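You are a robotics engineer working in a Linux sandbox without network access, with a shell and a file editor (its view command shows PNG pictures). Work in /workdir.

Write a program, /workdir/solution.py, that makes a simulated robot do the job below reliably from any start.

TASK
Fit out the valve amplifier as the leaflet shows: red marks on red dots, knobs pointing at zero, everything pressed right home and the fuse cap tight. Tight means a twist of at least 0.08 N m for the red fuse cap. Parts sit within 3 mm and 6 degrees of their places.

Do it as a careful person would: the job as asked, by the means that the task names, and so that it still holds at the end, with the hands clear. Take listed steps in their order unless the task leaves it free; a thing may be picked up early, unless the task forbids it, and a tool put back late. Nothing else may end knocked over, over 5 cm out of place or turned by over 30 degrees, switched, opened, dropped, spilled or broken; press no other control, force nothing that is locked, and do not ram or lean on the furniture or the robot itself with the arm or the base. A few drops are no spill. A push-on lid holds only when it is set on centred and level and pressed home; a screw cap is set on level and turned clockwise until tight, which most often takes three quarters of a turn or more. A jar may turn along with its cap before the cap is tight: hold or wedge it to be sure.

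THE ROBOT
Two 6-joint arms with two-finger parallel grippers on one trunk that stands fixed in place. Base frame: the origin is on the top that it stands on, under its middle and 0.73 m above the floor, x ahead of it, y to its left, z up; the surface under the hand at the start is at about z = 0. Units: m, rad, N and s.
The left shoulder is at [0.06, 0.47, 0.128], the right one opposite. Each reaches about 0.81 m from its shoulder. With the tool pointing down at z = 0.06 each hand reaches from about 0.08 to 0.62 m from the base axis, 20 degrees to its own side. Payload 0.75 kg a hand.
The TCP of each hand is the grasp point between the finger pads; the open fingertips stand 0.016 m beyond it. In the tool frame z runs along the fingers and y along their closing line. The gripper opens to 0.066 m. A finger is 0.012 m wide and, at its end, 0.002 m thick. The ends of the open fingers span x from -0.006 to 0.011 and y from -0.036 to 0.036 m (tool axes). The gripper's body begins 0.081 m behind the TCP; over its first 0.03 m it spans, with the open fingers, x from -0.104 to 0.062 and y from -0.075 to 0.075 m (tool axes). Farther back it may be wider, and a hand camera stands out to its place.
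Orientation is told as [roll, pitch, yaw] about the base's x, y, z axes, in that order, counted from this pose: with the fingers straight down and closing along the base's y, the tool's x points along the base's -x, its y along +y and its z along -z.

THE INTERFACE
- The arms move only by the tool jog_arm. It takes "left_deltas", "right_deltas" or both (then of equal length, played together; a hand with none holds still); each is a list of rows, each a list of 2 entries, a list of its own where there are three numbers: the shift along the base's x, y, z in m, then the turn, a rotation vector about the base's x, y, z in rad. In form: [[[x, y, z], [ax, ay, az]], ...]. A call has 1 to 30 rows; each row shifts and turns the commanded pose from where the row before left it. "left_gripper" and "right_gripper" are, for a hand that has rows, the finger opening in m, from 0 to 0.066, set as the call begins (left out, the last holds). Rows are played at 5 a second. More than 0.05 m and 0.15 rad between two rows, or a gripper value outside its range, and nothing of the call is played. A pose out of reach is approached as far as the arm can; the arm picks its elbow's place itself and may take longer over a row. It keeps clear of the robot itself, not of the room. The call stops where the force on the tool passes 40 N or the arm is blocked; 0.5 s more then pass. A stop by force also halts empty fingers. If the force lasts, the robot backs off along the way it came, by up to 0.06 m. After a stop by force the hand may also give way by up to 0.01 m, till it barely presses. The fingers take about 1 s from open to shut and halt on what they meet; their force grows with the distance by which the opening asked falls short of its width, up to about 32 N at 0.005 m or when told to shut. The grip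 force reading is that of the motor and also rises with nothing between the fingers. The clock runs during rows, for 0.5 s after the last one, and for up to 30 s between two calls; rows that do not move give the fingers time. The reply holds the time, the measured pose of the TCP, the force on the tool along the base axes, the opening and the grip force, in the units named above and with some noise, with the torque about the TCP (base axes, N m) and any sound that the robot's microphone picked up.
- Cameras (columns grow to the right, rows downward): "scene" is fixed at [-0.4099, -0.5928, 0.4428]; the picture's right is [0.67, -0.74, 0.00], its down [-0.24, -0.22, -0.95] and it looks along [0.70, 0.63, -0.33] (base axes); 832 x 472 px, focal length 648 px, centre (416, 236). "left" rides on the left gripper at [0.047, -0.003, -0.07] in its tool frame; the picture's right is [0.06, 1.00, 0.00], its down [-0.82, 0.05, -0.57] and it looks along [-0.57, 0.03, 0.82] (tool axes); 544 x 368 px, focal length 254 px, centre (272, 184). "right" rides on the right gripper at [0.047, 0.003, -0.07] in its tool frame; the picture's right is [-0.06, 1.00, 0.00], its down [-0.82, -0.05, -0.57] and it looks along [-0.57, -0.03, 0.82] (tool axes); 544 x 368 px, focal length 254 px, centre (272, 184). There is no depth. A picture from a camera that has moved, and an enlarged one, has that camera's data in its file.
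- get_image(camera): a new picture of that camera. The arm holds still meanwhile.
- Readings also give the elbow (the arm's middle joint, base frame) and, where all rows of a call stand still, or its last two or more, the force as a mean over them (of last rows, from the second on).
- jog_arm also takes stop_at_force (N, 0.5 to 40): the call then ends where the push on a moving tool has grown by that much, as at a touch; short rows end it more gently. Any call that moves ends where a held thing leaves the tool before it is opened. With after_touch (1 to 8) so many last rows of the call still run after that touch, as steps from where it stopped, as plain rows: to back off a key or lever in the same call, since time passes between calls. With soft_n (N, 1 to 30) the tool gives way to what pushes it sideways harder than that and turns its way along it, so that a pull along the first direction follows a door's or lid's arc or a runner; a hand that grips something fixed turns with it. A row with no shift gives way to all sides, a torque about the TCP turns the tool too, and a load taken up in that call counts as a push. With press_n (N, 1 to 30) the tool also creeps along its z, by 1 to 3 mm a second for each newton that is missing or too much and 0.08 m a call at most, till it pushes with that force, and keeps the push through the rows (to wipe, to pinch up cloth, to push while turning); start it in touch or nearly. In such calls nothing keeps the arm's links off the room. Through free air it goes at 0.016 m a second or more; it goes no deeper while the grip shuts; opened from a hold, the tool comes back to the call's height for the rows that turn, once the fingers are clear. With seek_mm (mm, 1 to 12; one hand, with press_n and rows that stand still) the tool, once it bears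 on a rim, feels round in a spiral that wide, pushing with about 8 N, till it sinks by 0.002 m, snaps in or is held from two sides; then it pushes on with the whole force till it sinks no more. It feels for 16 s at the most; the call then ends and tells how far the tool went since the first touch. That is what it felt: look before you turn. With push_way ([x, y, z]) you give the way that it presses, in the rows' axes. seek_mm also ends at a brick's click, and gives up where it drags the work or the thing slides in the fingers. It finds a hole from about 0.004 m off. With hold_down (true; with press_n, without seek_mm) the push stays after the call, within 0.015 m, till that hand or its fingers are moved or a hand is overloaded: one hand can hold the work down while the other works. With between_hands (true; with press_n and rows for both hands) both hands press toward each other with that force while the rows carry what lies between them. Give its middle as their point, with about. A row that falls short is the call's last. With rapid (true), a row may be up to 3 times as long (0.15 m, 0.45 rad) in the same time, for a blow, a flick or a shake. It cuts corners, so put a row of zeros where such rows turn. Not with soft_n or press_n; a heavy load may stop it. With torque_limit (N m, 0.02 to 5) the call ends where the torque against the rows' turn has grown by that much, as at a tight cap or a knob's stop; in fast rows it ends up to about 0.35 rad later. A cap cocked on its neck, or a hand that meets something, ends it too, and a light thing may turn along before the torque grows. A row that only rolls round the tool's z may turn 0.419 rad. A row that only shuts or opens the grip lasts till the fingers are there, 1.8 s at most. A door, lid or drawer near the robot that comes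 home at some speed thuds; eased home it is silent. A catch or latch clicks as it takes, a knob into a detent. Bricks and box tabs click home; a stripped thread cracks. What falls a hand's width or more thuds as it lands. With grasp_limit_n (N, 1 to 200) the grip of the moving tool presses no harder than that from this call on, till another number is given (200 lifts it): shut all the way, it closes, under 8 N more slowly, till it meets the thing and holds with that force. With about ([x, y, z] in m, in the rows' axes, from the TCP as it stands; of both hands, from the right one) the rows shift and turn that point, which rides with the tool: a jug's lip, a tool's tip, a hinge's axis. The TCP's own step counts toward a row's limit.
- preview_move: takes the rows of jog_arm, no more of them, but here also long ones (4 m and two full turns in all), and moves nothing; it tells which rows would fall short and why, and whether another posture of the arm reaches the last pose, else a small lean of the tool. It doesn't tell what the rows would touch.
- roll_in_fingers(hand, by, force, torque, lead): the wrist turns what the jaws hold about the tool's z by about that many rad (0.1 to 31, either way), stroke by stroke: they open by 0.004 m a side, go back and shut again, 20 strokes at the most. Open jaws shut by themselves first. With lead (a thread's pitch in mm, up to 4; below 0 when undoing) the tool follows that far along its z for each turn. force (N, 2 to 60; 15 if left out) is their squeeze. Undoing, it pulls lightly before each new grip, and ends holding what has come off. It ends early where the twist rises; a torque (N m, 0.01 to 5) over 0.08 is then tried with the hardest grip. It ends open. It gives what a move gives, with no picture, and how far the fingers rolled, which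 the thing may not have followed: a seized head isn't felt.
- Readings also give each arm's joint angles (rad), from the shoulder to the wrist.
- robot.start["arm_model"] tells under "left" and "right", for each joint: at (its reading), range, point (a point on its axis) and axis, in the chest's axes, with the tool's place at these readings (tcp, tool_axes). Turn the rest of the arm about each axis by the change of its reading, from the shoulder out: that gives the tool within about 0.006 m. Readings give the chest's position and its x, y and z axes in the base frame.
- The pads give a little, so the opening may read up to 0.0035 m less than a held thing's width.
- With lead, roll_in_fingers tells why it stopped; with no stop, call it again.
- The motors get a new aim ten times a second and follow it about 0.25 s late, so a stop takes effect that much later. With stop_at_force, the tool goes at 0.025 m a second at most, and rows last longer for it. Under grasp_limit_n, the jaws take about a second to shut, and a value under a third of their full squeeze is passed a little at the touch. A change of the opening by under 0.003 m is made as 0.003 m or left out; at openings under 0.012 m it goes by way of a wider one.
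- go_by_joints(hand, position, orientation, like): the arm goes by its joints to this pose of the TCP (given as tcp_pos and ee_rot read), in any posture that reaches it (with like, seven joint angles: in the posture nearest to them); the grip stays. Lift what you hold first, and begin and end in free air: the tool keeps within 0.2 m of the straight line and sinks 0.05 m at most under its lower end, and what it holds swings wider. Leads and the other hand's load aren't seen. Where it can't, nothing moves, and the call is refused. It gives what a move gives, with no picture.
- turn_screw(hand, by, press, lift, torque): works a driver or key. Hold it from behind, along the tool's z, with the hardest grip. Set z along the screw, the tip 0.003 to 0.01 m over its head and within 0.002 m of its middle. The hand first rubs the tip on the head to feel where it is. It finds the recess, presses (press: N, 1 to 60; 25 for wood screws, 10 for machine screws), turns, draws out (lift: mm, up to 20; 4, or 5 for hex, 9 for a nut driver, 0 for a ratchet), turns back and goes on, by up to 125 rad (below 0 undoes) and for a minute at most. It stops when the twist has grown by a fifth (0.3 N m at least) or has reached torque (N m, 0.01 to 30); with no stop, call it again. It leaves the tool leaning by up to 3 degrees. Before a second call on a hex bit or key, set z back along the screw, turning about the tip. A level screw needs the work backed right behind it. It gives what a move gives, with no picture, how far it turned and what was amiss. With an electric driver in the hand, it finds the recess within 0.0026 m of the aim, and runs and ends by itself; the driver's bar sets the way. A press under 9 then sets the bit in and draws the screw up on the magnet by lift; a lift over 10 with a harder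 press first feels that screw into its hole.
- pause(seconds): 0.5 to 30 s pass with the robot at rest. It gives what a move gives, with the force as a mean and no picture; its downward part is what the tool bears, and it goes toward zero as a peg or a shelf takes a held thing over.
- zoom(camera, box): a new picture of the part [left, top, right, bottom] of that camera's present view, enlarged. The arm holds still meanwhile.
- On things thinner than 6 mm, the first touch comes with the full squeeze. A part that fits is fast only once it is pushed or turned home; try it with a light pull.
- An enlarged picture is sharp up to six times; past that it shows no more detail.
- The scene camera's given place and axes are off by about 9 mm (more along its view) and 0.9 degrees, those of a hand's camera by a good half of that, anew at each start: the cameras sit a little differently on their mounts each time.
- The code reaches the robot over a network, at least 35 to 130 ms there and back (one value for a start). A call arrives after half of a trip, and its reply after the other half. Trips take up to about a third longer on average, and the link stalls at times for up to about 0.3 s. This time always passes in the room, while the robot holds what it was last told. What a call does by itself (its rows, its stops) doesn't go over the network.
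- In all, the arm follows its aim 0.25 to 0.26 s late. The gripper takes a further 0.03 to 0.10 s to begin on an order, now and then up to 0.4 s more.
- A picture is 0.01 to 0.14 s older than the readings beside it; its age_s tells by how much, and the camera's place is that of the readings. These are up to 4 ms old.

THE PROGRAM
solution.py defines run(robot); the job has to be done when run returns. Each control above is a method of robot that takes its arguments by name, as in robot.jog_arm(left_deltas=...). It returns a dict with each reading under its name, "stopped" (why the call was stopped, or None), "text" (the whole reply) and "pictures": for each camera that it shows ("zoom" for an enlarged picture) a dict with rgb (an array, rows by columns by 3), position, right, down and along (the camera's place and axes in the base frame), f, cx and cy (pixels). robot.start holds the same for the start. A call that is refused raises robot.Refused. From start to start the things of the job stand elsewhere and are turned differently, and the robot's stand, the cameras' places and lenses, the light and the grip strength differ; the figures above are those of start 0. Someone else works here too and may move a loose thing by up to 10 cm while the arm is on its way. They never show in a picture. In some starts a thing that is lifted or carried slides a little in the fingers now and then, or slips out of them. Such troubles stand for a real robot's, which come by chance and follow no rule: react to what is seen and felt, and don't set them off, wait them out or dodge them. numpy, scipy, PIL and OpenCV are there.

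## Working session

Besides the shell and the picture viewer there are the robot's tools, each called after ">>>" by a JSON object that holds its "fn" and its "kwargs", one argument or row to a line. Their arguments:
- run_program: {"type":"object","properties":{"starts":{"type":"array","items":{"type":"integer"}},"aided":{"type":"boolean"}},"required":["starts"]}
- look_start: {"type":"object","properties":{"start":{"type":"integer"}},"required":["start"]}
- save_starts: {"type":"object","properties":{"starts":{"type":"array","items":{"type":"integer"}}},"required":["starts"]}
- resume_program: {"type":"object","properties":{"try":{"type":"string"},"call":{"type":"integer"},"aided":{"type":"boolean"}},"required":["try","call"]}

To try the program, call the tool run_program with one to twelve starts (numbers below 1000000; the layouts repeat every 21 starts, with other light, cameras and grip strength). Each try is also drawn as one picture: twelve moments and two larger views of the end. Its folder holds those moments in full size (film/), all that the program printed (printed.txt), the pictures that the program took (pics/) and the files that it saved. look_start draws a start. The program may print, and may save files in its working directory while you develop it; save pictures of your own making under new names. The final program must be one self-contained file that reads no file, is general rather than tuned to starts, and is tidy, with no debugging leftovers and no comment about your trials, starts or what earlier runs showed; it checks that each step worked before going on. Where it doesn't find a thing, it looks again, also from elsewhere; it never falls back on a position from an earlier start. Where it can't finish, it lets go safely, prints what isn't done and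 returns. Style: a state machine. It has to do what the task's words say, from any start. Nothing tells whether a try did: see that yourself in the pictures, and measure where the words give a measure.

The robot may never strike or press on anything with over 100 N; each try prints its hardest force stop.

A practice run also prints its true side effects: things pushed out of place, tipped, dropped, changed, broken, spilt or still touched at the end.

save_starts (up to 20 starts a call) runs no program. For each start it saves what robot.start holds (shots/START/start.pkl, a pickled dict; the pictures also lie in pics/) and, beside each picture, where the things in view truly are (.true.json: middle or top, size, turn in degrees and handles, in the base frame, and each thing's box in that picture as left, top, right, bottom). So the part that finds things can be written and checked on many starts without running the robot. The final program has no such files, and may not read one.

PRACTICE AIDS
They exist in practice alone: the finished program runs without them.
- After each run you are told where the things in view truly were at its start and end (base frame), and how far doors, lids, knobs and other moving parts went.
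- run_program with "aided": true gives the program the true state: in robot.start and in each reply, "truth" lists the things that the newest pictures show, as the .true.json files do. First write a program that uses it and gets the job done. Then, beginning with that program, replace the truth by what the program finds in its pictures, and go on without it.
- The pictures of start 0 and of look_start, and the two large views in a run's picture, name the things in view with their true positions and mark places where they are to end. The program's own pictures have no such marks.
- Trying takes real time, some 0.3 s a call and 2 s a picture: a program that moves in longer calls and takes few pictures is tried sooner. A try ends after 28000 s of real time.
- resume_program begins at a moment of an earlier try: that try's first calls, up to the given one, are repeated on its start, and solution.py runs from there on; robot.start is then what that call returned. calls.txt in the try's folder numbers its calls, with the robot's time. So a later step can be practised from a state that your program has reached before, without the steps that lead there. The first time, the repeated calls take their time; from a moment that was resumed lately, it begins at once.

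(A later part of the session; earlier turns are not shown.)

>>> {"fn": "run_program", "kwargs": {
  "starts": [22,23,25,26],
  "aided": true
}}

```text
start 22: the program ran to its end; ended at 526 s after 355 calls; force stops 1, the hardest at 40 N; side effects: va small0 is still touched; picture: runs/025_start22/film.png
truly, at the start (base frame, m): amplifier chassis middle [0.405, 0.061, 0.048], turned -91.0 degrees; ceramic fuse middle [0.235, -0.033, 0.021], turned -81.0 degrees; small valve middle [0.374, 0.458, 0.015], turned 133.0 degrees; small valve middle [0.177, 0.303, 0.015], turned 7.0 degrees; large valve middle [0.466, 0.329, 0.059], turned -109.0 degrees; blue can capacitor middle [0.259, 0.253, 0.017], turned -123.0 degrees; red fuse cap middle [0.283, -0.178, 0.011], turned 102.0 degrees; large cream knob middle [0.103, 0.105, 0.01], turned -159.0 degrees; small cream knob middle [0.163, 0.105, 0.01], turned 103.0 degrees; valve guard middle [0.47, -0.245, 0.032], turned 2.0 degrees; orange dotted key middle [0.415, -0.456, 0.009], turned -91.0 degrees; blue dotted key middle [0.415, -0.51, 0.009], turned -89.0 degrees; purple dotted key middle [0.415, -0.402, 0.009], turned -90.0 degrees; black key middle [0.27, -0.45, 0.015], turned -92.0 degrees; black key middle [0.27, -0.505, 0.015], turned -86.0 degrees; green dotted key middle [0.415, -0.348, 0.009], turned -89.0 degrees
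truly, at the end (base frame, m): amplifier chassis middle [0.405, 0.061, 0.048], turned -91.0 degrees; ceramic fuse middle [0.235, -0.033, 0.021], turned -81.0 degrees; small valve middle [0.27, 0.441, 0.301], turned -74.0 degrees; small valve middle [0.177, 0.303, 0.015], turned 7.0 degrees; large valve middle [0.433, 0.164, 0.089], turned -91.0 degrees; blue can capacitor middle [0.259, 0.253, 0.017], turned -123.0 degrees; red fuse cap middle [0.283, -0.178, 0.011], turned 102.0 degrees; large cream knob middle [0.103, 0.105, 0.01], turned -159.0 degrees; small cream knob middle [0.163, 0.105, 0.01], turned 103.0 degrees; valve guard middle [0.47, -0.245, 0.032], turned 2.0 degrees; black key middle [0.27, -0.45, 0.015], turned -92.0 degrees; black key middle [0.27, -0.395, 0.015], turned -89.0 degrees; black key middle [0.27, -0.505, 0.015], turned -86.0 degrees; orange dotted key middle [0.415, -0.456, 0.009], turned -91.0 degrees; purple dotted key middle [0.415, -0.402, 0.009], turned -90.0 degrees; blue dotted key middle [0.415, -0.51, 0.009], turned -89.0 degrees

start 23: the program ran to its end; ended at 1230 s after 821 calls; force stops 2, the hardest at 45 N; side effects: none; picture: runs/025_start23/film.png
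truly, at the start (base frame, m): amplifier chassis middle [0.345, 0.003, 0.048], turned -91.0 degrees; small valve middle [0.396, 0.388, 0.015], turned 37.0 degrees; small valve middle [0.1, 0.224, 0.015], turned -143.0 degrees; large valve middle [0.401, 0.251, 0.018], turned -30.0 degrees; blue can capacitor middle [0.126, 0.342, 0.017], turned -9.0 degrees; red fuse cap middle [0.259, -0.341, 0.011], turned 141.0 degrees; large cream knob middle [0.097, 0.093, 0.01], turned 88.0 degrees; small cream knob middle [0.161, 0.131, 0.01], turned -153.0 degrees; valve guard middle [0.369, -0.283, 0.072], turned -92.0 degrees; beech valve block middle [0.305, 0.27, 0.011], turned -90.0 degrees; beech fuse block middle [0.18, -0.12, 0.008], turned -95.0 degrees; leaflet middle [0.569, 0.119, 0.133], turned -87.0 degrees; green dotted key middle [0.365, -0.398, 0.009], turned -89.0 degrees
truly, at the end (base frame, m): amplifier chassis middle [0.345, 0.003, 0.048], turned -91.0 degrees; small valve middle [0.372, 0.058, 0.08], turned -91.0 degrees; small valve middle [0.373, 0.106, 0.08], turned -92.0 degrees; large valve middle [0.401, 0.251, 0.018], turned -30.0 degrees; blue can capacitor middle [0.126, 0.342, 0.017], turned -9.0 degrees; red fuse cap middle [0.259, -0.341, 0.011], turned 141.0 degrees; large cream knob middle [0.097, 0.093, 0.01], turned 88.0 degrees; small cream knob middle [0.16, 0.137, 0.01], turned -154.0 degrees; valve guard middle [0.369, -0.283, 0.072], turned -92.0 degrees; black key middle [0.22, -0.445, 0.015], turned -89.0 degrees; black key middle [0.22, -0.5, 0.015], turned -92.0 degrees; purple dotted key middle [0.365, -0.452, 0.009], turned -90.0 degrees; green dotted key middle [0.365, -0.398, 0.009], turned -89.0 degrees; black key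 middle [0.22, -0.555, 0.015], turned -86.0 degrees; orange dotted key middle [0.365, -0.506, 0.009], turned -91.0 degrees; blue dotted key middle [0.365, -0.56, 0.009], turned -89.0 degrees

start 25: the program ran to its end; ended at 909 s after 693 calls; force stops 0; side effects: none; picture: runs/025_start25/film.png
truly, at the start (base frame, m): amplifier chassis middle [0.341, 0.004, 0.048], turned -91.0 degrees; small valve middle [0.167, 0.332, 0.015], turned -45.0 degrees; small valve middle [0.272, 0.237, 0.05], turned -120.0 degrees; large valve middle [0.407, 0.259, 0.018], turned 132.0 degrees; blue can capacitor middle [0.034, 0.187, 0.017], turned 95.0 degrees; red fuse cap middle [0.236, -0.302, 0.011], turned 33.0 degrees; large cream knob middle [0.11, 0.046, 0.01], turned 156.0 degrees; small cream knob middle [0.213, 0.149, 0.01], turned -179.0 degrees; valve guard middle [0.383, -0.273, 0.032], turned -135.0 degrees; beech valve block middle [0.305, 0.27, 0.011], turned -90.0 degrees; beech fuse block middle [0.16, -0.057, 0.008], turned -97.0 degrees; leaflet middle [0.584, 0.02, 0.133], turned -90.0 degrees; green dotted key middle [0.365, -0.398, 0.009], turned -89.0 degrees
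truly, at the end (base frame, m): amplifier chassis middle [0.341, 0.004, 0.048], turned -91.0 degrees; small valve middle [0.368, 0.059, 0.08], turned -91.0 degrees; small valve middle [0.369, 0.107, 0.08], turned -92.0 degrees; large valve middle [0.407, 0.259, 0.018], turned 132.0 degrees; blue can capacitor middle [0.034, 0.187, 0.017], turned 95.0 degrees; red fuse cap middle [0.236, -0.302, 0.011], turned 33.0 degrees; large cream knob middle [0.11, 0.046, 0.01], turned 156.0 degrees; small cream knob middle [0.213, 0.149, 0.01], turned -179.0 degrees; valve guard middle [0.383, -0.273, 0.032], turned -135.0 degrees; black key middle [0.22, -0.445, 0.015], turned -89.0 degrees; black key middle [0.22, -0.5, 0.015], turned -92.0 degrees; purple dotted key middle [0.365, -0.452, 0.009], turned -90.0 degrees; black key middle [0.22, -0.555, 0.015], turned -86.0 degrees; green dotted key middle [0.365, -0.398, 0.009], turned -89.0 degrees; orange dotted key middle [0.365, -0.506, 0.009], turned -91.0 degrees; blue dotted key middle [0.365, -0.56, 0.009], turned -89.0 degrees

start 26: the program ran to its end; ended at 1436 s after 1049 calls; force stops 0; side effects: va can is still touched; picture: runs/025_start26/film.png
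truly, at the start (base frame, m): amplifier chassis middle [0.387, 0.085, 0.048], turned -85.0 degrees; small valve middle [0.379, 0.384, 0.05], turned -68.0 degrees; small valve middle [0.381, 0.318, 0.05], turned -118.0 degrees; large valve middle [0.447, 0.32, 0.059], turned -103.0 degrees; blue can capacitor middle [0.188, 0.268, 0.017], turned 68.0 degrees; red fuse cap middle [0.361, -0.117, 0.011], turned -141.0 degrees; large cream knob middle [0.093, 0.044, 0.01], turned -88.0 degrees; small cream knob middle [0.194, 0.128, 0.01], turned -23.0 degrees; valve guard middle [0.498, -0.187, 0.032], turned -179.0 degrees; beech fuse block middle [0.19, -0.118, 0.008], turned -68.0 degrees; beech valve block middle [0.413, 0.352, 0.011], turned -88.0 degrees; leaflet middle [0.627, 0.144, 0.133], turned -92.0 degrees; green dotted key middle [0.415, -0.348, 0.009], turned -89.0 degrees; black key middle [0.27, -0.395, 0.015], turned -89.0 degrees
truly, at the end (base frame, m): amplifier chassis middle [0.387, 0.085, 0.048], turned -85.0 degrees; small valve middle [0.408, 0.142, 0.08], turned -86.0 degrees; small valve middle [0.404, 0.19, 0.08], turned -85.0 degrees; large valve middle [0.412, 0.091, 0.089], turned -85.0 degrees; blue can capacitor middle [0.258, 0.445, 0.301], turned 173.0 degrees; red fuse cap middle [0.361, -0.117, 0.011], turned -141.0 degrees; large cream knob middle [0.093, 0.044, 0.01], turned -88.0 degrees; small cream knob middle [0.194, 0.128, 0.01], turned -23.0 degrees; valve guard middle [0.498, -0.187, 0.032], turned -179.0 degrees; black key middle [0.27, -0.45, 0.015], turned -92.0 degrees; black key middle [0.27, -0.395, 0.015], turned -89.0 degrees; black key middle [0.27, -0.505, 0.015], turned -86.0 degrees; orange dotted key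 middle [0.415, -0.456, 0.009], turned -91.0 degrees; purple dotted key middle [0.415, -0.402, 0.009], turned -90.0 degrees; blue dotted key middle [0.415, -0.51, 0.009], turned -89.0 degrees; green dotted key middle [0.415, -0.348, 0.009], turned -89.0 degrees
```

```bash
cd /workdir; python3 st.py 025 | cut -c1-200
```

```text
# 025_start22
   [0|0] MOVED black key [0.27, -0.45, 0.015] -92.0 0 -> [0.27, -0.505, 0.015] -86.0 0
   [1|0] MOVED black key [0.27, -0.505, 0.015] -86.0 0 -> [0.27, -0.45, 0.015] -92.0 0
   [1|0] MOVED black key [0.27, -0.45, 0.015] -92.0 0 -> [0.27, -0.505, 0.015] -86.0 0
   [2|2] MOVED black key [0.27, -0.505, 0.015] -86.0 0 -> [0.27, -0.45, 0.015] -92.0 0
   [2|2] MOVED black key [0.27, -0.45, 0.015] -92.0 0 -> [0.27, -0.505, 0.015] -86.0 0
   [3|2] MOVED black key [0.27, -0.505, 0.015] -86.0 0 -> [0.27, -0.45, 0.015] -92.0 0
   [3|2] MOVED black key [0.27, -0.45, 0.015] -92.0 0 -> [0.27, -0.505, 0.015] -86.0 0
   [4|8] MOVED black key [0.27, -0.505, 0.015] -86.0 0 -> [0.27, -0.45, 0.015] -92.0 0
   [4|8] MOVED black key [0.27, -0.45, 0.015] -92.0 0 -> [0.27, -0.505, 0.015] -86.0 0
   [5|8] MOVED black key [0.27, -0.505, 0.015] -86.0 0 -> [0.27, -0.45, 0.015] -92.0 0
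   [5|8] MOVED black key [0.27, -0.45, 0.015] -92.0 0 -> [0.27, -0.395, 0.015] -89.0 0
   [5|8] MOVED black key [0.27, -0.395, 0.015] -89.0 0 -> [0.27, -0.505, 0.015] -86.0 0
   [6|8] MOVED black key [0.27, -0.505, 0.015] -86.0 0 -> [0.27, -0.45, 0.015] -92.0 0
   [6|8] MOVED black key [0.27, -0.45, 0.015] -92.0 0 -> [0.27, -0.395, 0.015] -89.0 0
   [6|8] MOVED black key [0.27, -0.395, 0.015] -89.0 0 -> [0.27, -0.505, 0.015] -86.0 0
   [7|8] MOVED black key [0.27, -0.505, 0.015] -86.0 0 -> [0.27, -0.45, 0.015] -92.0 0
   [7|8] MOVED black key [0.27, -0.45, 0.015] -92.0 0 -> [0.27, -0.395, 0.015] -89.0 0
   [7|8] MOVED black key [0.27, -0.395, 0.015] -89.0 0 -> [0.27, -0.505, 0.015] -86.0 0
   [8|17] MOVED black key [0.27, -0.505, 0.015] -86.0 0 -> [0.27, -0.45, 0.015] -92.0 0
   [8|17] MOVED black key [0.27, -0.45, 0.015] -92.0 0 -> [0.27, -0.395, 0.015] -89.0 0
   [8|17] MOVED black key [0.27, -0.395, 0.015] -89.0 0 -> [0.27, -0.505, 0.015] -86.0 0
   [9|20] MOVED black key [0.27, -0.505, 0.015] -86.0 0 -> [0.27, -0.45, 0.015] -92.0 0
   [9|20] MOVED black key [0.27, -0.45, 0.015] -92.0 0 -> [0.27, -0.395, 0.015] -89.0 0
   [9|20] MOVED black key [0.27, -0.395, 0.015] -89.0 0 -> [0.27, -0.505, 0.015] -86.0 0
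   [10|20] MOVED black key [0.27, -0.505, 0.015] -86.0 0 -> [0.27, -0.45, 0.015] -92.0 0
   [10|20] MOVED black key [0.27, -0.45, 0.015] -92.0 0 -> [0.27, -0.395, 0.015] -89.0 0
   [10|20] MOVED black key [0.27, -0.395, 0.015] -89.0 0 -> [0.27, -0.505, 0.015] -86.0 0
   [11|20] MOVED black key [0.27, -0.505, 0.015] -86.0 0 -> [0.27, -0.45, 0.015] -92.0 0
   [11|20] MOVED black key [0.27, -0.45, 0.015] -92.0 0 -> [0.27, -0.395, 0.015] -89.0 0
   [11|20] MOVED black key [0.27, -0.395, 0.015] -89.0 0 -> [0.27, -0.505, 0.015] -86.0 0
   [12|29] MOVED black key [0.27, -0.505, 0.015] -86.0 0 -> [0.27, -0.45, 0.015] -92.0 0
   [12|29] MOVED black key [0.27, -0.45, 0.015] -92.0 0 -> [0.27, -0.395, 0.015] -89.0 0
   [12|29] MOVED black key [0.27, -0.395, 0.015] -89.0 0 -> [0.27, -0.505, 0.015] -86.0 0
   [13|32] MOVED black key [0.27, -0.505, 0.015] -86.0 0 -> [0.27, -0.45, 0.015] -92.0 0
   [13|32] MOVED black key [0.27, -0.45, 0.015] -92.0 0 -> [0.27, -0.395, 0.015] -89.0 0
   [13|32] MOVED black key [0.27, -0.395, 0.015] -89.0 0 -> [0.27, -0.505, 0.015] -86.0 0
   [14|32] MOVED black key [0.27, -0.505, 0.015] -86.0 0 -> [0.27, -0.45, 0.015] -92.0 0
   [14|32] MOVED black key [0.27, -0.45, 0.015] -92.0 0 -> [0.27, -0.395, 0.015] -89.0 0
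   [14|32] MOVED black key [0.27, -0.395, 0.015] -89.0 0 -> [0.27, -0.505, 0.015] -86.0 0
   [15|32] MOVED black key [0.27, -0.505, 0.015] -86.0 0 -> [0.27, -0.45, 0.015] -92.0 0
   [15|32] MOVED black key [0.27, -0.45, 0.015] -92.0 0 -> [0.27, -0.395, 0.015] -89.0 0
   [15|32] MOVED black key [0.27, -0.395, 0.015] -89.0 0 -> [0.27, -0.505, 0.015] -86.0 0
   [16|41] MOVED black key [0.27, -0.505, 0.015] -86.0 0 -> [0.27, -0.45, 0.015] -92.0 0
   [16|41] MOVED black key [0.27, -0.45, 0.015] -92.0 0 -> [0.27, -0.395, 0.015] -89.0 0
   [16|41] MOVED black key [0.27, -0.395, 0.015] -89.0 0 -> [0.27, -0.505, 0.015] -86.0 0
   [17|41] MOVED black key [0.27, -0.505, 0.015] -86.0 0 -> [0.27, -0.45, 0.015] -92.0 0
   [17|41] MOVED black key [0.27, -0.45, 0.015] -92.0 0 -> [0.27, -0.395, 0.015] -89.0 0
   [17|41] MOVED black key [0.27, -0.395, 0.015] -89.0 0 -> [0.27, -0.505, 0.015] -86.0 0
   [18|41] MOVED black key [0.27, -0.505, 0.015] -86.0 0 -> [0.27, -0.45, 0.015] -92.0 0
   [18|41] MOVED black key [0.27, -0.45, 0.015] -92.0 0 -> [0.27, -0.395, 0.015] -89.0 0
   [18|41] MOVED black key [0.27, -0.395, 0.015] -89.0 0 -> [0.27, -0.505, 0.015] -86.0 0
   [19|46] MOVED black key [0.27, -0.505, 0.015] -86.0 0 -> [0.27, -0.45, 0.015] -92.0 0
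   [19|46] MOVED black key [0.27, -0.45, 0.015] -92.0 0 -> [0.27, -0.395, 0.015] -89.0 0
   [19|46] MOVED black key [0.27, -0.395, 0.015] -89.0 0 -> [0.27, -0.505, 0.015] -86.0 0
   [20|46] MOVED black key [0.27, -0.505, 0.015] -86.0 0 -> [0.27, -0.45, 0.015] -92.0 0
   [20|46] MOVED black key [0.27, -0.45, 0.015] -92.0 0 -> [0.27, -0.395, 0.015] -89.0 0
   [20|46] MOVED black key [0.27, -0.395, 0.015] -89.0 0 -> [0.27, -0.505, 0.015] -86.0 0
   [21|46] MOVED black key [0.27, -0.505, 0.015] -86.0 0 -> [0.27, -0.45, 0.015] -92.0 0
   [21|46] MOVED black key [0.27, -0.45, 0.015] -92.0 0 -> [0.27, -0.395, 0.015] -89.0 0
   [21|46] MOVED black key [0.27, -0.395, 0.015] -89.0 0 -> [0.27, -0.505, 0.015] -86.0 0
   [22|50] MOVED black key [0.27, -0.505, 0.015] -86.0 0 -> [0.27, -0.45, 0.015] -92.0 0
   [22|50] MOVED black key [0.27, -0.45, 0.015] -92.0 0 -> [0.27, -0.395, 0.015] -89.0 0
   [22|50] MOVED black key [0.27, -0.395, 0.015] -89.0 0 -> [0.27, -0.505, 0.015] -86.0 0
   [23|50] MOVED black key [0.27, -0.505, 0.015] -86.0 0 -> [0.27, -0.45, 0.015] -92.0 0
   [23|50] MOVED black key [0.27, -0.45, 0.015] -92.0 0 -> [0.27, -0.395, 0.015] -89.0 0
   [23|50] MOVED black key [0.27, -0.395, 0.015] -89.0 0 -> [0.27, -0.505, 0.015] -86.0 0
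   [24|50] MOVED black key [0.27, -0.505, 0.015] -86.0 0 -> [0.27, -0.45, 0.015] -92.0 0
   [24|50] MOVED black key [0.27, -0.45, 0.015] -92.0 0 -> [0.27, -0.395, 0.015] -89.0 0
   [24|50] MOVED black key [0.27, -0.395, 0.015] -89.0 0 -> [0.27, -0.505, 0.015] -86.0 0
   [25|58] MOVED black key [0.27, -0.505, 0.015] -86.0 0 -> [0.27, -0.45, 0.015] -92.0 0
   [25|58] MOVED black key [0.27, -0.45, 0.015] -92.0 0 -> [0.27, -0.395, 0.015] -89.0 0
   [25|58] MOVED black key [0.27, -0.395, 0.015] -89.0 0 -> [0.27, -0.505, 0.015] -86.0 0
   [26|60] MOVED black key [0.27, -0.505, 0.015] -86.0 0 -> [0.27, -0.45, 0.015] -92.0 0
   [26|60] MOVED black key [0.27, -0.45, 0.015] -92.0 0 -> [0.27, -0.395, 0.015] -89.0 0
   [26|60] MOVED black key [0.27, -0.395, 0.015] -89.0 0 -> [0.27, -0.505, 0.015] -86.0 0
   [27|60] MOVED black key [0.27, -0.505, 0.015] -86.0 0 -> [0.27, -0.45, 0.015] -92.0 0
   [27|60] MOVED black key [0.27, -0.45, 0.015] -92.0 0 -> [0.27, -0.395, 0.015] -89.0 0
   [27|60] MOVED black key [0.27, -0.395, 0.015] -89.0 0 -> [0.27, -0.505, 0.015] -86.0 0
   [28|60] MOVED black key [0.27, -0.505, 0.015] -86.0 0 -> [0.27, -0.45, 0.015] -92.0 0
   [28|60] MOVED black key [0.27, -0.45, 0.015] -92.0 0 -> [0.27, -0.395, 0.015] -89.0 0
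   [28|60] MOVED black key [0.27, -0.395, 0.015] -89.0 0 -> [0.27, -0.505, 0.015] -86.0 0
   [29|64] MOVED black key [0.27, -0.505, 0.015] -86.0 0 -> [0.27, -0.45, 0.015] -92.0 0
   [29|64] MOVED black key [0.27, -0.45, 0.015] -92.0 0 -> [0.27, -0.395, 0.015] -89.0 0
   [29|64] MOVED black key [0.27, -0.395, 0.015] -89.0 0 -> [0.27, -0.505, 0.015] -86.0 0
   [30|64] MOVED black key [0.27, -0.505, 0.015] -86.0 0 -> [0.27, -0.45, 0.015] -92.0 0
   [30|64] MOVED black key [0.27, -0.45, 0.015] -92.0 0 -> [0.27, -0.395, 0.015] -89.0 0
   [30|64] MOVED black key [0.27, -0.395, 0.015] -89.0 0 -> [0.27, -0.505, 0.015] -86.0 0
   [31|64] MOVED black key [0.27, -0.505, 0.015] -86.0 0 -> [0.27, -0.45, 0.015] -92.0 0
   [31|64] MOVED black key [0.27, -0.45, 0.015] -92.0 0 -> [0.27, -0.395, 0.015] -89.0 0
   [31|64] MOVED black key [0.27, -0.395, 0.015] -89.0 0 -> [0.27, -0.505, 0.015] -86.0 0
   [32|68] MOVED black key [0.27, -0.505, 0.015] -86.0 0 -> [0.27, -0.45, 0.015] -92.0 0
   [32|68] MOVED black key [0.27, -0.45, 0.015] -92.0 0 -> [0.27, -0.395, 0.015] -89.0 0
   [32|68] MOVED black key [0.27, -0.395, 0.015] -89.0 0 -> [0.27, -0.505, 0.015] -86.0 0
   [33|68] MOVED black key [0.27, -0.505, 0.015] -86.0 0 -> [0.27, -0.45, 0.015] -92.0 0
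   [33|68] MOVED black key [0.27, -0.45, 0.015] -92.0 0 -> [0.27, -0.395, 0.015] -89.0 0
   [33|68] MOVED black key [0.27, -0.395, 0.015] -89.0 0 -> [0.27, -0.505, 0.015] -86.0 0
   [34|68] MOVED black key [0.27, -0.505, 0.015] -86.0 0 -> [0.27, -0.45, 0.015] -92.0 0
   [34|68] MOVED black key [0.27, -0.45, 0.015] -92.0 0 -> [0.27, -0.395, 0.015] -89.0 0
   [34|68] MOVED black key [0.27, -0.395, 0.015] -89.0 0 -> [0.27, -0.505, 0.015] -86.0 0
   [35|71] MOVED black key [0.27, -0.505, 0.015] -86.0 0 -> [0.27, -0.45, 0.015] -92.0 0
   [35|71] MOVED black key [0.27, -0.45, 0.015] -92.0 0 -> [0.27, -0.395, 0.015] -89.0 0
   [35|71] MOVED black key [0.27, -0.395, 0.015] -89.0 0 -> [0.27, -0.505, 0.015] -86.0 0
   [36|71] MOVED black key [0.27, -0.505, 0.015] -86.0 0 -> [0.27, -0.45, 0.015] -92.0 0
   [36|71] MOVED black key [0.27, -0.45, 0.015] -92.0 0 -> [0.27, -0.395, 0.015] -89.0 0
   [36|71] MOVED black key [0.27, -0.395, 0.015] -89.0 0 -> [0.27, -0.505, 0.015] -86.0 0
   [37|71] MOVED black key [0.27, -0.505, 0.015] -86.0 0 -> [0.27, -0.45, 0.015] -92.0 0
   [37|71] MOVED black key [0.27, -0.45, 0.015] -92.0 0 -> [0.27, -0.395, 0.015] -89.0 0
   [37|71] MOVED black key [0.27, -0.395, 0.015] -89.0 0 -> [0.27, -0.505, 0.015] -86.0 0
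   [38|78] MOVED black key [0.27, -0.505, 0.015] -86.0 0 -> [0.27, -0.45, 0.015] -92.0 0
   [38|78] MOVED black key [0.27, -0.45, 0.015] -92.0 0 -> [0.27, -0.395, 0.015] -89.0 0
   [38|78] MOVED black key [0.27, -0.395, 0.015] -89.0 0 -> [0.27, -0.505, 0.015] -86.0 0
   [39|78] MOVED black key [0.27, -0.505, 0.015] -86.0 0 -> [0.27, -0.45, 0.015] -92.0 0
   [39|78] MOVED black key [0.27, -0.45, 0.015] -92.0 0 -> [0.27, -0.395, 0.015] -89.0 0
   [39|78] MOVED black key [0.27, -0.395, 0.015] -89.0 0 -> [0.27, -0.505, 0.015] -86.0 0
   [44|92] MOVED black key [0.27, -0.505, 0.015] -86.0 0 -> [0.27, -0.395, 0.015] -89.0 0
   [73|151] MOVED black key [0.27, -0.395, 0.015] -89.0 0 -> [0.27, -0.45, 0.015] -92.0 0
   [73|151] MOVED black key [0.27, -0.45, 0.015] -92.0 0 -> [0.27, -0.395, 0.015] -89.0 0
   [73|151] MOVED black key [0.27, -0.395, 0.015] -89.0 0 -> [0.27, -0.505, 0.015] -86.0 0
   [74|151] MOVED black key [0.27, -0.505, 0.015] -86.0 0 -> [0.27, -0.45, 0.015] -92.0 0
   [74|151] MOVED black key [0.27, -0.45, 0.015] -92.0 0 -> [0.27, -0.395, 0.015] -89.0 0
   [74|151] MOVED black key [0.27, -0.395, 0.015] -89.0 0 -> [0.27, -0.505, 0.015] -86.0 0
   [75|156] MOVED black key [0.27, -0.505, 0.015] -86.0 0 -> [0.27, -0.45, 0.015] -92.0 0
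   [75|156] MOVED black key [0.27, -0.45, 0.015] -92.0 0 -> [0.27, -0.395, 0.015] -89.0 0
   [75|156] MOVED black key [0.27, -0.395, 0.015] -89.0 0 -> [0.27, -0.505, 0.015] -86.0 0
   [76|156] MOVED black key [0.27, -0.505, 0.015] -86.0 0 -> [0.27, -0.45, 0.015] -92.0 0
   [76|156] MOVED black key [0.27, -0.45, 0.015] -92.0 0 -> [0.27, -0.395, 0.015] -89.0 0
   [76|156] MOVED black key [0.27, -0.395, 0.015] -89.0 0 -> [0.27, -0.505, 0.015] -86.0 0
   [77|156] MOVED black key [0.27, -0.505, 0.015] -86.0 0 -> [0.27, -0.45, 0.015] -92.0 0
   [77|156] MOVED black key [0.27, -0.45, 0.015] -92.0 0 -> [0.27, -0.395, 0.015] -89.0 0
   [77|156] MOVED black key [0.27, -0.395, 0.015] -89.0 0 -> [0.27, -0.505, 0.015] -86.0 0
   [78|158] MOVED black key [0.27, -0.505, 0.015] -86.0 0 -> [0.27, -0.45, 0.015] -92.0 0
   [78|158] MOVED black key [0.27, -0.45, 0.015] -92.0 0 -> [0.27, -0.395, 0.015] -89.0 0
   [78|158] MOVED black key [0.27, -0.395, 0.015] -89.0 0 -> [0.27, -0.505, 0.015] -86.0 0
   [79|158] MOVED black key [0.27, -0.505, 0.015] -86.0 0 -> [0.27, -0.45, 0.015] -92.0 0
   [79|158] MOVED black key [0.27, -0.45, 0.015] -92.0 0 -> [0.27, -0.395, 0.015] -89.0 0
   [79|158] MOVED black key [0.27, -0.395, 0.015] -89.0 0 -> [0.27, -0.505, 0.015] -86.0 0
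   [80|158] MOVED black key [0.27, -0.505, 0.015] -86.0 0 -> [0.27, -0.45, 0.015] -92.0 0
   [80|158] MOVED black key [0.27, -0.45, 0.015] -92.0 0 -> [0.27, -0.395, 0.015] -89.0 0
   [80|158] MOVED black key [0.27, -0.395, 0.015] -89.0 0 -> [0.27, -0.505, 0.015] -86.0 0
   [81|160] MOVED black key [0.27, -0.505, 0.015] -86.0 0 -> [0.27, -0.45, 0.015] -92.0 0
   [81|160] MOVED black key [0.27, -0.45, 0.015] -92.0 0 -> [0.27, -0.395, 0.015] -89.0 0
   [81|160] MOVED black key [0.27, -0.395, 0.015] -89.0 0 -> [0.27, -0.505, 0.015] -86.0 0
   [82|160] MOVED black key [0.27, -0.505, 0.015] -86.0 0 -> [0.27, -0.45, 0.015] -92.0 0
   [82|160] MOVED black key [0.27, -0.45, 0.015] -92.0 0 -> [0.27, -0.395, 0.015] -89.0 0
   [82|160] MOVED black key [0.27, -0.395, 0.015] -89.0 0 -> [0.27, -0.505, 0.015] -86.0 0
   [83|160] MOVED black key [0.27, -0.505, 0.015] -86.0 0 -> [0.27, -0.45, 0.015] -92.0 0
   [83|160] MOVED black key [0.27, -0.45, 0.015] -92.0 0 -> [0.27, -0.395, 0.015] -89.0 0
   [83|160] MOVED black key [0.27, -0.395, 0.015] -89.0 0 -> [0.27, -0.505, 0.015] -86.0 0
   [84|162] MOVED black key [0.27, -0.505, 0.015] -86.0 0 -> [0.27, -0.45, 0.015] -92.0 0
   [84|162] MOVED black key [0.27, -0.45, 0.015] -92.0 0 -> [0.27, -0.395, 0.015] -89.0 0
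   [84|162] MOVED black key [0.27, -0.395, 0.015] -89.0 0 -> [0.27, -0.505, 0.015] -86.0 0
   [85|162] MOVED black key [0.27, -0.505, 0.015] -86.0 0 -> [0.27, -0.45, 0.015] -92.0 0
   [85|162] MOVED black key [0.27, -0.45, 0.015] -92.0 0 -> [0.27, -0.395, 0.015] -89.0 0
   [85|162] MOVED black key [0.27, -0.395, 0.015] -89.0 0 -> [0.27, -0.505, 0.015] -86.0 0
   [86|162] MOVED black key [0.27, -0.505, 0.015] -86.0 0 -> [0.27, -0.45, 0.015] -92.0 0
   [86|162] MOVED black key [0.27, -0.45, 0.015] -92.0 0 -> [0.27, -0.395, 0.015] -89.0 0
   [86|162] MOVED black key [0.27, -0.395, 0.015] -89.0 0 -> [0.27, -0.505, 0.015] -86.0 0
   [87|164] MOVED black key [0.27, -0.505, 0.015] -86.0 0 -> [0.27, -0.45, 0.015] -92.0 0
   [87|164] MOVED black key [0.27, -0.45, 0.015] -92.0 0 -> [0.27, -0.395, 0.015] -89.0 0
   [87|164] MOVED black key [0.27, -0.395, 0.015] -89.0 0 -> [0.27, -0.505, 0.015] -86.0 0
   [88|164] MOVED black key [0.27, -0.505, 0.015] -86.0 0 -> [0.27, -0.45, 0.015] -92.0 0
   [88|164] MOVED black key [0.27, -0.45, 0.015] -92.0 0 -> [0.27, -0.395, 0.015] -89.0 0
   [88|164] MOVED black key [0.27, -0.395, 0.015] -89.0 0 -> [0.27, -0.505, 0.015] -86.0 0
   [89|164] MOVED black key [0.27, -0.505, 0.015] -86.0 0 -> [0.27, -0.45, 0.015] -92.0 0
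   [89|164] MOVED black key [0.27, -0.45, 0.015] -92.0 0 -> [0.27, -0.395, 0.015] -89.0 0
   [89|164] MOVED black key [0.27, -0.395, 0.015] -89.0 0 -> [0.27, -0.505, 0.015] -86.0 0
   [90|167] MOVED black key [0.27, -0.505, 0.015] -86.0 0 -> [0.27, -0.45, 0.015] -92.0 0
   [90|167] MOVED black key [0.27, -0.45, 0.015] -92.0 0 -> [0.27, -0.395, 0.015] -89.0 0
< truncated lines 171-5397 >
...0 0 -> [0.27, -0.45, 0.015] -92.0 0
   [1001|1371] MOVED black key [0.27, -0.45, 0.015] -92.0 0 -> [0.27, -0.395, 0.015] -89.0 0
   [1001|1371] MOVED black key [0.27, -0.395, 0.015] -89.0 0 -> [0.27, -0.505, 0.015] -86.0 0
   [1002|1374] MOVED small valve [0.404, 0.19, 0.08] -85.0 0 -> [0.408, 0.142, 0.08] -86.0 0
   [1002|1374] MOVED small valve [0.408, 0.142, 0.08] -86.0 0 -> [0.404, 0.19, 0.08] -85.0 0
   [1002|1374] MOVED black key [0.27, -0.505, 0.015] -86.0 0 -> [0.27, -0.45, 0.015] -92.0 0
   [1002|1374] MOVED black key [0.27, -0.45, 0.015] -92.0 0 -> [0.27, -0.395, 0.015] -89.0 0
   [1002|1374] MOVED black key [0.27, -0.395, 0.015] -89.0 0 -> [0.27, -0.505, 0.015] -86.0 0
   [1003|1374] MOVED small valve [0.404, 0.19, 0.08] -85.0 0 -> [0.408, 0.142, 0.08] -86.0 0
   [1003|1374] MOVED small valve [0.408, 0.142, 0.08] -86.0 0 -> [0.404, 0.19, 0.08] -85.0 0
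   [1003|1374] MOVED black key [0.27, -0.505, 0.015] -86.0 0 -> [0.27, -0.45, 0.015] -92.0 0
   [1003|1374] MOVED black key [0.27, -0.45, 0.015] -92.0 0 -> [0.27, -0.395, 0.015] -89.0 0
   [1003|1374] MOVED black key [0.27, -0.395, 0.015] -89.0 0 -> [0.27, -0.505, 0.015] -86.0 0
   [1004|1374] MOVED small valve [0.404, 0.19, 0.08] -85.0 0 -> [0.408, 0.142, 0.08] -86.0 0
   [1004|1374] MOVED small valve [0.408, 0.142, 0.08] -86.0 0 -> [0.404, 0.19, 0.08] -85.0 0
   [1004|1374] MOVED black key [0.27, -0.505, 0.015] -86.0 0 -> [0.27, -0.45, 0.015] -92.0 0
   [1004|1374] MOVED black key [0.27, -0.45, 0.015] -92.0 0 -> [0.27, -0.395, 0.015] -89.0 0
   [1004|1374] MOVED black key [0.27, -0.395, 0.015] -89.0 0 -> [0.27, -0.505, 0.015] -86.0 0
   [1005|1378] MOVED small valve [0.404, 0.19, 0.08] -85.0 0 -> [0.408, 0.142, 0.08] -86.0 0
   [1005|1378] MOVED small valve [0.408, 0.142, 0.08] -86.0 0 -> [0.404, 0.19, 0.08] -85.0 0
   [1005|1378] MOVED black key [0.27, -0.505, 0.015] -86.0 0 -> [0.27, -0.45, 0.015] -92.0 0
   [1005|1378] MOVED black key [0.27, -0.45, 0.015] -92.0 0 -> [0.27, -0.395, 0.015] -89.0 0
   [1005|1378] MOVED black key [0.27, -0.395, 0.015] -89.0 0 -> [0.27, -0.505, 0.015] -86.0 0
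   [1006|1378] MOVED small valve [0.404, 0.19, 0.08] -85.0 0 -> [0.408, 0.142, 0.08] -86.0 0
   [1006|1378] MOVED small valve [0.408, 0.142, 0.08] -86.0 0 -> [0.404, 0.19, 0.08] -85.0 0
   [1006|1378] MOVED black key [0.27, -0.505, 0.015] -86.0 0 -> [0.27, -0.45, 0.015] -92.0 0
   [1006|1378] MOVED black key [0.27, -0.45, 0.015] -92.0 0 -> [0.27, -0.395, 0.015] -89.0 0
   [1006|1378] MOVED black key [0.27, -0.395, 0.015] -89.0 0 -> [0.27, -0.505, 0.015] -86.0 0
   [1007|1384] MOVED small valve [0.404, 0.19, 0.08] -85.0 0 -> [0.408, 0.142, 0.08] -86.0 0
   [1007|1384] MOVED small valve [0.408, 0.142, 0.08] -86.0 0 -> [0.404, 0.19, 0.08] -85.0 0
   [1007|1384] MOVED black key [0.27, -0.505, 0.015] -86.0 0 -> [0.27, -0.395, 0.015] -89.0 0
   [1007|1384] MOVED black key [0.27, -0.395, 0.015] -89.0 0 -> [0.27, -0.45, 0.015] -92.0 0
   [1007|1384] MOVED black key [0.27, -0.45, 0.015] -92.0 0 -> [0.27, -0.505, 0.015] -86.0 0
   [1008|1384] MOVED small valve [0.404, 0.19, 0.08] -85.0 0 -> [0.408, 0.142, 0.08] -86.0 0
   [1008|1384] MOVED small valve [0.408, 0.142, 0.08] -86.0 0 -> [0.404, 0.19, 0.08] -85.0 0
   [1008|1384] MOVED black key [0.27, -0.505, 0.015] -86.0 0 -> [0.27, -0.395, 0.015] -89.0 0
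   [1008|1384] MOVED black key [0.27, -0.395, 0.015] -89.0 0 -> [0.27, -0.45, 0.015] -92.0 0
   [1009|1384] MOVED small valve [0.404, 0.19, 0.08] -85.0 0 -> [0.408, 0.142, 0.08] -86.0 0
   [1009|1384] MOVED small valve [0.408, 0.142, 0.08] -86.0 0 -> [0.404, 0.19, 0.08] -85.0 0
   [1009|1384] MOVED black key [0.27, -0.45, 0.015] -92.0 0 -> [0.27, -0.395, 0.015] -89.0 0
   [1009|1384] MOVED black key [0.27, -0.395, 0.015] -89.0 0 -> [0.27, -0.45, 0.015] -92.0 0
   [1010|1389] MOVED small valve [0.404, 0.19, 0.08] -85.0 0 -> [0.408, 0.142, 0.08] -86.0 0
   [1010|1389] MOVED small valve [0.408, 0.142, 0.08] -86.0 0 -> [0.404, 0.19, 0.08] -85.0 0
   [1010|1389] MOVED black key [0.27, -0.45, 0.015] -92.0 0 -> [0.27, -0.395, 0.015] -89.0 0
   [1011|1389] MOVED small valve [0.404, 0.19, 0.08] -85.0 0 -> [0.408, 0.142, 0.08] -86.0 0
   [1011|1389] MOVED small valve [0.408, 0.142, 0.08] -86.0 0 -> [0.404, 0.19, 0.08] -85.0 0
   [1012|1389] MOVED small valve [0.404, 0.19, 0.08] -85.0 0 -> [0.408, 0.142, 0.08] -86.0 0
   [1012|1389] MOVED small valve [0.408, 0.142, 0.08] -86.0 0 -> [0.404, 0.19, 0.08] -85.0 0
   [1013|1396] MOVED small valve [0.404, 0.19, 0.08] -85.0 0 -> [0.408, 0.142, 0.08] -86.0 0
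   [1013|1396] MOVED small valve [0.408, 0.142, 0.08] -86.0 0 -> [0.404, 0.19, 0.08] -85.0 0
   [1013|1396] MOVED black key [0.27, -0.395, 0.015] -89.0 0 -> [0.27, -0.45, 0.015] -92.0 0
   [1014|1396] MOVED small valve [0.404, 0.19, 0.08] -85.0 0 -> [0.408, 0.142, 0.08] -86.0 0
   [1014|1396] MOVED small valve [0.408, 0.142, 0.08] -86.0 0 -> [0.404, 0.19, 0.08] -85.0 0
   [1014|1396] MOVED black key [0.27, -0.45, 0.015] -92.0 0 -> [0.27, -0.395, 0.015] -89.0 0
   [1014|1396] MOVED black key [0.27, -0.395, 0.015] -89.0 0 -> [0.27, -0.45, 0.015] -92.0 0
   [1014|1396] MOVED black key [0.27, -0.45, 0.015] -92.0 0 -> [0.27, -0.505, 0.015] -86.0 0
   [1015|1396] MOVED small valve [0.404, 0.19, 0.08] -85.0 0 -> [0.408, 0.142, 0.08] -86.0 0
   [1015|1396] MOVED small valve [0.408, 0.142, 0.08] -86.0 0 -> [0.404, 0.19, 0.08] -85.0 0
   [1015|1396] MOVED black key [0.27, -0.505, 0.015] -86.0 0 -> [0.27, -0.395, 0.015] -89.0 0
   [1015|1396] MOVED black key [0.27, -0.395, 0.015] -89.0 0 -> [0.27, -0.45, 0.015] -92.0 0
   [1015|1396] MOVED black key [0.27, -0.45, 0.015] -92.0 0 -> [0.27, -0.505, 0.015] -86.0 0
   [1016|1398] MOVED small valve [0.404, 0.19, 0.08] -85.0 0 -> [0.408, 0.142, 0.08] -86.0 0
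   [1016|1398] MOVED small valve [0.408, 0.142, 0.08] -86.0 0 -> [0.404, 0.19, 0.08] -85.0 0
   [1016|1398] MOVED black key [0.27, -0.505, 0.015] -86.0 0 -> [0.27, -0.395, 0.015] -89.0 0
   [1017|1398] MOVED small valve [0.404, 0.19, 0.08] -85.0 0 -> [0.408, 0.142, 0.08] -86.0 0
   [1017|1398] MOVED small valve [0.408, 0.142, 0.08] -86.0 0 -> [0.404, 0.19, 0.08] -85.0 0
   [1018|1398] MOVED small valve [0.404, 0.19, 0.08] -85.0 0 -> [0.408, 0.142, 0.08] -86.0 0
   [1018|1398] MOVED small valve [0.408, 0.142, 0.08] -86.0 0 -> [0.404, 0.19, 0.08] -85.0 0
   [1019|1400] MOVED small valve [0.404, 0.19, 0.08] -85.0 0 -> [0.408, 0.142, 0.08] -86.0 0
   [1019|1400] MOVED small valve [0.408, 0.142, 0.08] -86.0 0 -> [0.404, 0.19, 0.08] -85.0 0
   [1019|1400] MOVED black key [0.27, -0.395, 0.015] -89.0 0 -> [0.27, -0.45, 0.015] -92.0 0
   [1020|1400] MOVED small valve [0.404, 0.19, 0.08] -85.0 0 -> [0.408, 0.142, 0.08] -86.0 0
   [1020|1400] MOVED small valve [0.408, 0.142, 0.08] -86.0 0 -> [0.404, 0.19, 0.08] -85.0 0
   [1020|1400] MOVED black key [0.27, -0.45, 0.015] -92.0 0 -> [0.27, -0.395, 0.015] -89.0 0
   [1020|1400] SETBACK CARRY Setback there is no place for the capacitor as it is held | carry:2448 choose_place:1899
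   [1021|1400] MOVED small valve [0.404, 0.19, 0.08] -85.0 0 -> [0.408, 0.142, 0.08] -86.0 0
   [1021|1400] MOVED small valve [0.408, 0.142, 0.08] -86.0 0 -> [0.404, 0.19, 0.08] -85.0 0
   [1022|1411] MOVED small valve [0.404, 0.19, 0.08] -85.0 0 -> [0.408, 0.142, 0.08] -86.0 0
   [1022|1411] MOVED small valve [0.408, 0.142, 0.08] -86.0 0 -> [0.404, 0.19, 0.08] -85.0 0
   [1023|1411] MOVED small valve [0.404, 0.19, 0.08] -85.0 0 -> [0.408, 0.142, 0.08] -86.0 0
   [1023|1411] MOVED small valve [0.408, 0.142, 0.08] -86.0 0 -> [0.404, 0.19, 0.08] -85.0 0
   [1024|1411] MOVED small valve [0.404, 0.19, 0.08] -85.0 0 -> [0.408, 0.142, 0.08] -86.0 0
   [1024|1411] MOVED small valve [0.408, 0.142, 0.08] -86.0 0 -> [0.404, 0.19, 0.08] -85.0 0
   [1024|1411] SETBACK CARRY Setback there is no place for the capacitor as it is held | carry:2448 choose_place:1899
   [1025|1411] MOVED small valve [0.404, 0.19, 0.08] -85.0 0 -> [0.408, 0.142, 0.08] -86.0 0
   [1025|1411] MOVED small valve [0.408, 0.142, 0.08] -86.0 0 -> [0.404, 0.19, 0.08] -85.0 0
   [1026|1414] MOVED small valve [0.404, 0.19, 0.08] -85.0 0 -> [0.408, 0.142, 0.08] -86.0 0
   [1026|1414] MOVED small valve [0.408, 0.142, 0.08] -86.0 0 -> [0.404, 0.19, 0.08] -85.0 0
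   [1027|1414] MOVED small valve [0.404, 0.19, 0.08] -85.0 0 -> [0.408, 0.142, 0.08] -86.0 0
   [1027|1414] MOVED small valve [0.408, 0.142, 0.08] -86.0 0 -> [0.404, 0.19, 0.08] -85.0 0
   [1028|1414] MOVED small valve [0.404, 0.19, 0.08] -85.0 0 -> [0.408, 0.142, 0.08] -86.0 0
   [1028|1414] MOVED small valve [0.408, 0.142, 0.08] -86.0 0 -> [0.404, 0.19, 0.08] -85.0 0
   [1028|1414] SETBACK CARRY Setback there is no place for the capacitor as it is held | carry:2448 choose_place:1899
   [1029|1414] MOVED small valve [0.404, 0.19, 0.08] -85.0 0 -> [0.408, 0.142, 0.08] -86.0 0
   [1029|1414] MOVED small valve [0.408, 0.142, 0.08] -86.0 0 -> [0.404, 0.19, 0.08] -85.0 0
   [1030|1416] MOVED small valve [0.404, 0.19, 0.08] -85.0 0 -> [0.408, 0.142, 0.08] -86.0 0
   [1030|1416] MOVED small valve [0.408, 0.142, 0.08] -86.0 0 -> [0.404, 0.19, 0.08] -85.0 0
   [1031|1416] MOVED small valve [0.404, 0.19, 0.08] -85.0 0 -> [0.408, 0.142, 0.08] -86.0 0
   [1031|1416] MOVED small valve [0.408, 0.142, 0.08] -86.0 0 -> [0.404, 0.19, 0.08] -85.0 0
   [1032|1416] MOVED small valve [0.404, 0.19, 0.08] -85.0 0 -> [0.408, 0.142, 0.08] -86.0 0
   [1032|1416] MOVED small valve [0.408, 0.142, 0.08] -86.0 0 -> [0.404, 0.19, 0.08] -85.0 0
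   [1032|1416] SETBACK CARRY Setback there is no place for the capacitor as it is held | carry:2448 choose_place:1899
   [1033|1416] MOVED small valve [0.404, 0.19, 0.08] -85.0 0 -> [0.408, 0.142, 0.08] -86.0 0
   [1033|1416] MOVED small valve [0.408, 0.142, 0.08] -86.0 0 -> [0.404, 0.19, 0.08] -85.0 0
   [1034|1422] MOVED small valve [0.404, 0.19, 0.08] -85.0 0 -> [0.408, 0.142, 0.08] -86.0 0
   [1034|1422] MOVED small valve [0.408, 0.142, 0.08] -86.0 0 -> [0.404, 0.19, 0.08] -85.0 0
   [1035|1422] MOVED small valve [0.404, 0.19, 0.08] -85.0 0 -> [0.408, 0.142, 0.08] -86.0 0
   [1035|1422] MOVED small valve [0.408, 0.142, 0.08] -86.0 0 -> [0.404, 0.19, 0.08] -85.0 0
   [1036|1422] MOVED small valve [0.404, 0.19, 0.08] -85.0 0 -> [0.408, 0.142, 0.08] -86.0 0
   [1036|1422] MOVED small valve [0.408, 0.142, 0.08] -86.0 0 -> [0.404, 0.19, 0.08] -85.0 0
   [1036|1422] SETBACK CARRY Setback there is no place for the capacitor as it is held | carry:2448 choose_place:1899
   [1037|1422] MOVED small valve [0.404, 0.19, 0.08] -85.0 0 -> [0.408, 0.142, 0.08] -86.0 0
   [1037|1422] MOVED small valve [0.408, 0.142, 0.08] -86.0 0 -> [0.404, 0.19, 0.08] -85.0 0
   [1038|1428] MOVED small valve [0.404, 0.19, 0.08] -85.0 0 -> [0.408, 0.142, 0.08] -86.0 0
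   [1038|1428] MOVED small valve [0.408, 0.142, 0.08] -86.0 0 -> [0.404, 0.19, 0.08] -85.0 0
   [1039|1428] MOVED small valve [0.404, 0.19, 0.08] -85.0 0 -> [0.408, 0.142, 0.08] -86.0 0
   [1039|1428] MOVED small valve [0.408, 0.142, 0.08] -86.0 0 -> [0.404, 0.19, 0.08] -85.0 0
   [1040|1428] MOVED small valve [0.404, 0.19, 0.08] -85.0 0 -> [0.408, 0.142, 0.08] -86.0 0
   [1040|1428] MOVED small valve [0.408, 0.142, 0.08] -86.0 0 -> [0.404, 0.19, 0.08] -85.0 0
   [1040|1428] SETBACK CARRY Setback there is no place for the capacitor as it is held | carry:2448 choose_place:1899
   [1041|1428] MOVED small valve [0.404, 0.19, 0.08] -85.0 0 -> [0.408, 0.142, 0.08] -86.0 0
   [1041|1428] MOVED small valve [0.408, 0.142, 0.08] -86.0 0 -> [0.404, 0.19, 0.08] -85.0 0
   [1042|1431] MOVED small valve [0.404, 0.19, 0.08] -85.0 0 -> [0.408, 0.142, 0.08] -86.0 0
   [1042|1431] MOVED small valve [0.408, 0.142, 0.08] -86.0 0 -> [0.404, 0.19, 0.08] -85.0 0
   [1043|1431] MOVED small valve [0.404, 0.19, 0.08] -85.0 0 -> [0.408, 0.142, 0.08] -86.0 0
   [1043|1431] MOVED small valve [0.408, 0.142, 0.08] -86.0 0 -> [0.404, 0.19, 0.08] -85.0 0
   [1044|1431] MOVED small valve [0.404, 0.19, 0.08] -85.0 0 -> [0.408, 0.142, 0.08] -86.0 0
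   [1044|1431] MOVED small valve [0.408, 0.142, 0.08] -86.0 0 -> [0.404, 0.19, 0.08] -85.0 0
   [1044|1431] SETBACK CARRY Setback there is no place for the capacitor as it is held | carry:2448 choose_place:1899
   [1044|1431] SETBACK FINISH Setback there is no place to set the capacitor down | put_away:2548
   [1044|1431] SETBACK FINISH Setback there is no place to set the capacitor down | put_away:2548
   [1044|1431] SETBACK FINISH Setback there is no place to set the capacitor down | put_away:2548
   [1045|1431] MOVED small valve [0.404, 0.19, 0.08] -85.0 0 -> [0.408, 0.142, 0.08] -86.0 0
   [1045|1431] MOVED small valve [0.408, 0.142, 0.08] -86.0 0 -> [0.404, 0.19, 0.08] -85.0 0
   [1046|1436] MOVED small valve [0.404, 0.19, 0.08] -85.0 0 -> [0.408, 0.142, 0.08] -86.0 0
   [1046|1436] MOVED small valve [0.408, 0.142, 0.08] -86.0 0 -> [0.404, 0.19, 0.08] -85.0 0
   [1046|1436] MOVED black key [0.27, -0.395, 0.015] -89.0 0 -> [0.27, -0.45, 0.015] -92.0 0
   [1046|1436] MOVED black key [0.27, -0.45, 0.015] -92.0 0 -> [0.27, -0.395, 0.015] -89.0 0
   [1046|1436] MOVED black key [0.27, -0.395, 0.015] -89.0 0 -> [0.27, -0.505, 0.015] -86.0 0
   [1046|1436] PRINT Not done: capacitor, fuse, fuse cap, large knob, small knob, guard
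   [1047|1436] MOVED small valve [0.404, 0.19, 0.08] -85.0 0 -> [0.408, 0.142, 0.08] -86.0 0
   [1047|1436] MOVED small valve [0.408, 0.142, 0.08] -86.0 0 -> [0.404, 0.19, 0.08] -85.0 0
   [1047|1436] MOVED black key [0.27, -0.505, 0.015] -86.0 0 -> [0.27, -0.45, 0.015] -92.0 0
   [1047|1436] MOVED black key [0.27, -0.45, 0.015] -92.0 0 -> [0.27, -0.395, 0.015] -89.0 0
   [1047|1436] MOVED black key [0.27, -0.395, 0.015] -89.0 0 -> [0.27, -0.505, 0.015] -86.0 0
   [1048|1436] MOVED small valve [0.404, 0.19, 0.08] -85.0 0 -> [0.408, 0.142, 0.08] -86.0 0
   [1048|1436] MOVED small valve [0.408, 0.142, 0.08] -86.0 0 -> [0.404, 0.19, 0.08] -85.0 0
   [1048|1436] MOVED black key [0.27, -0.505, 0.015] -86.0 0 -> [0.27, -0.45, 0.015] -92.0 0
   [1048|1436] MOVED black key [0.27, -0.45, 0.015] -92.0 0 -> [0.27, -0.395, 0.015] -89.0 0
   [1048|1436] MOVED black key [0.27, -0.395, 0.015] -89.0 0 -> [0.27, -0.505, 0.015] -86.0 0
   [1049|1436] MOVED small valve [0.404, 0.19, 0.08] -85.0 0 -> [0.408, 0.142, 0.08] -86.0 0
   [1049|1436] MOVED small valve [0.408, 0.142, 0.08] -86.0 0 -> [0.404, 0.19, 0.08] -85.0 0
   [1049|1436] MOVED black key [0.27, -0.505, 0.015] -86.0 0 -> [0.27, -0.45, 0.015] -92.0 0
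   [1049|1436] MOVED black key [0.27, -0.45, 0.015] -92.0 0 -> [0.27, -0.395, 0.015] -89.0 0
   [1049|1436] MOVED black key [0.27, -0.395, 0.015] -89.0 0 -> [0.27, -0.505, 0.015] -86.0 0
   [1049|1436] END cpu 157 rss 287
    FINAL capacitor TRUE [-426 -135 227] yaw -102 tilt 46
    FINAL fuse TRUE [73 -172 -32] yaw 17 tilt 0
    FINAL fuse cap TRUE [87 -2 -53] yaw -56 tilt 0
    FINAL large knob TRUE [95 -250 -50] yaw -3 tilt 0
    FINAL small knob TRUE [-50 -143 -50] yaw 62 tilt 0
    FINAL guard TRUE [334 61 -78] yaw -94 tilt 90
   done: svalv svalv lvalv/L2/T3
```

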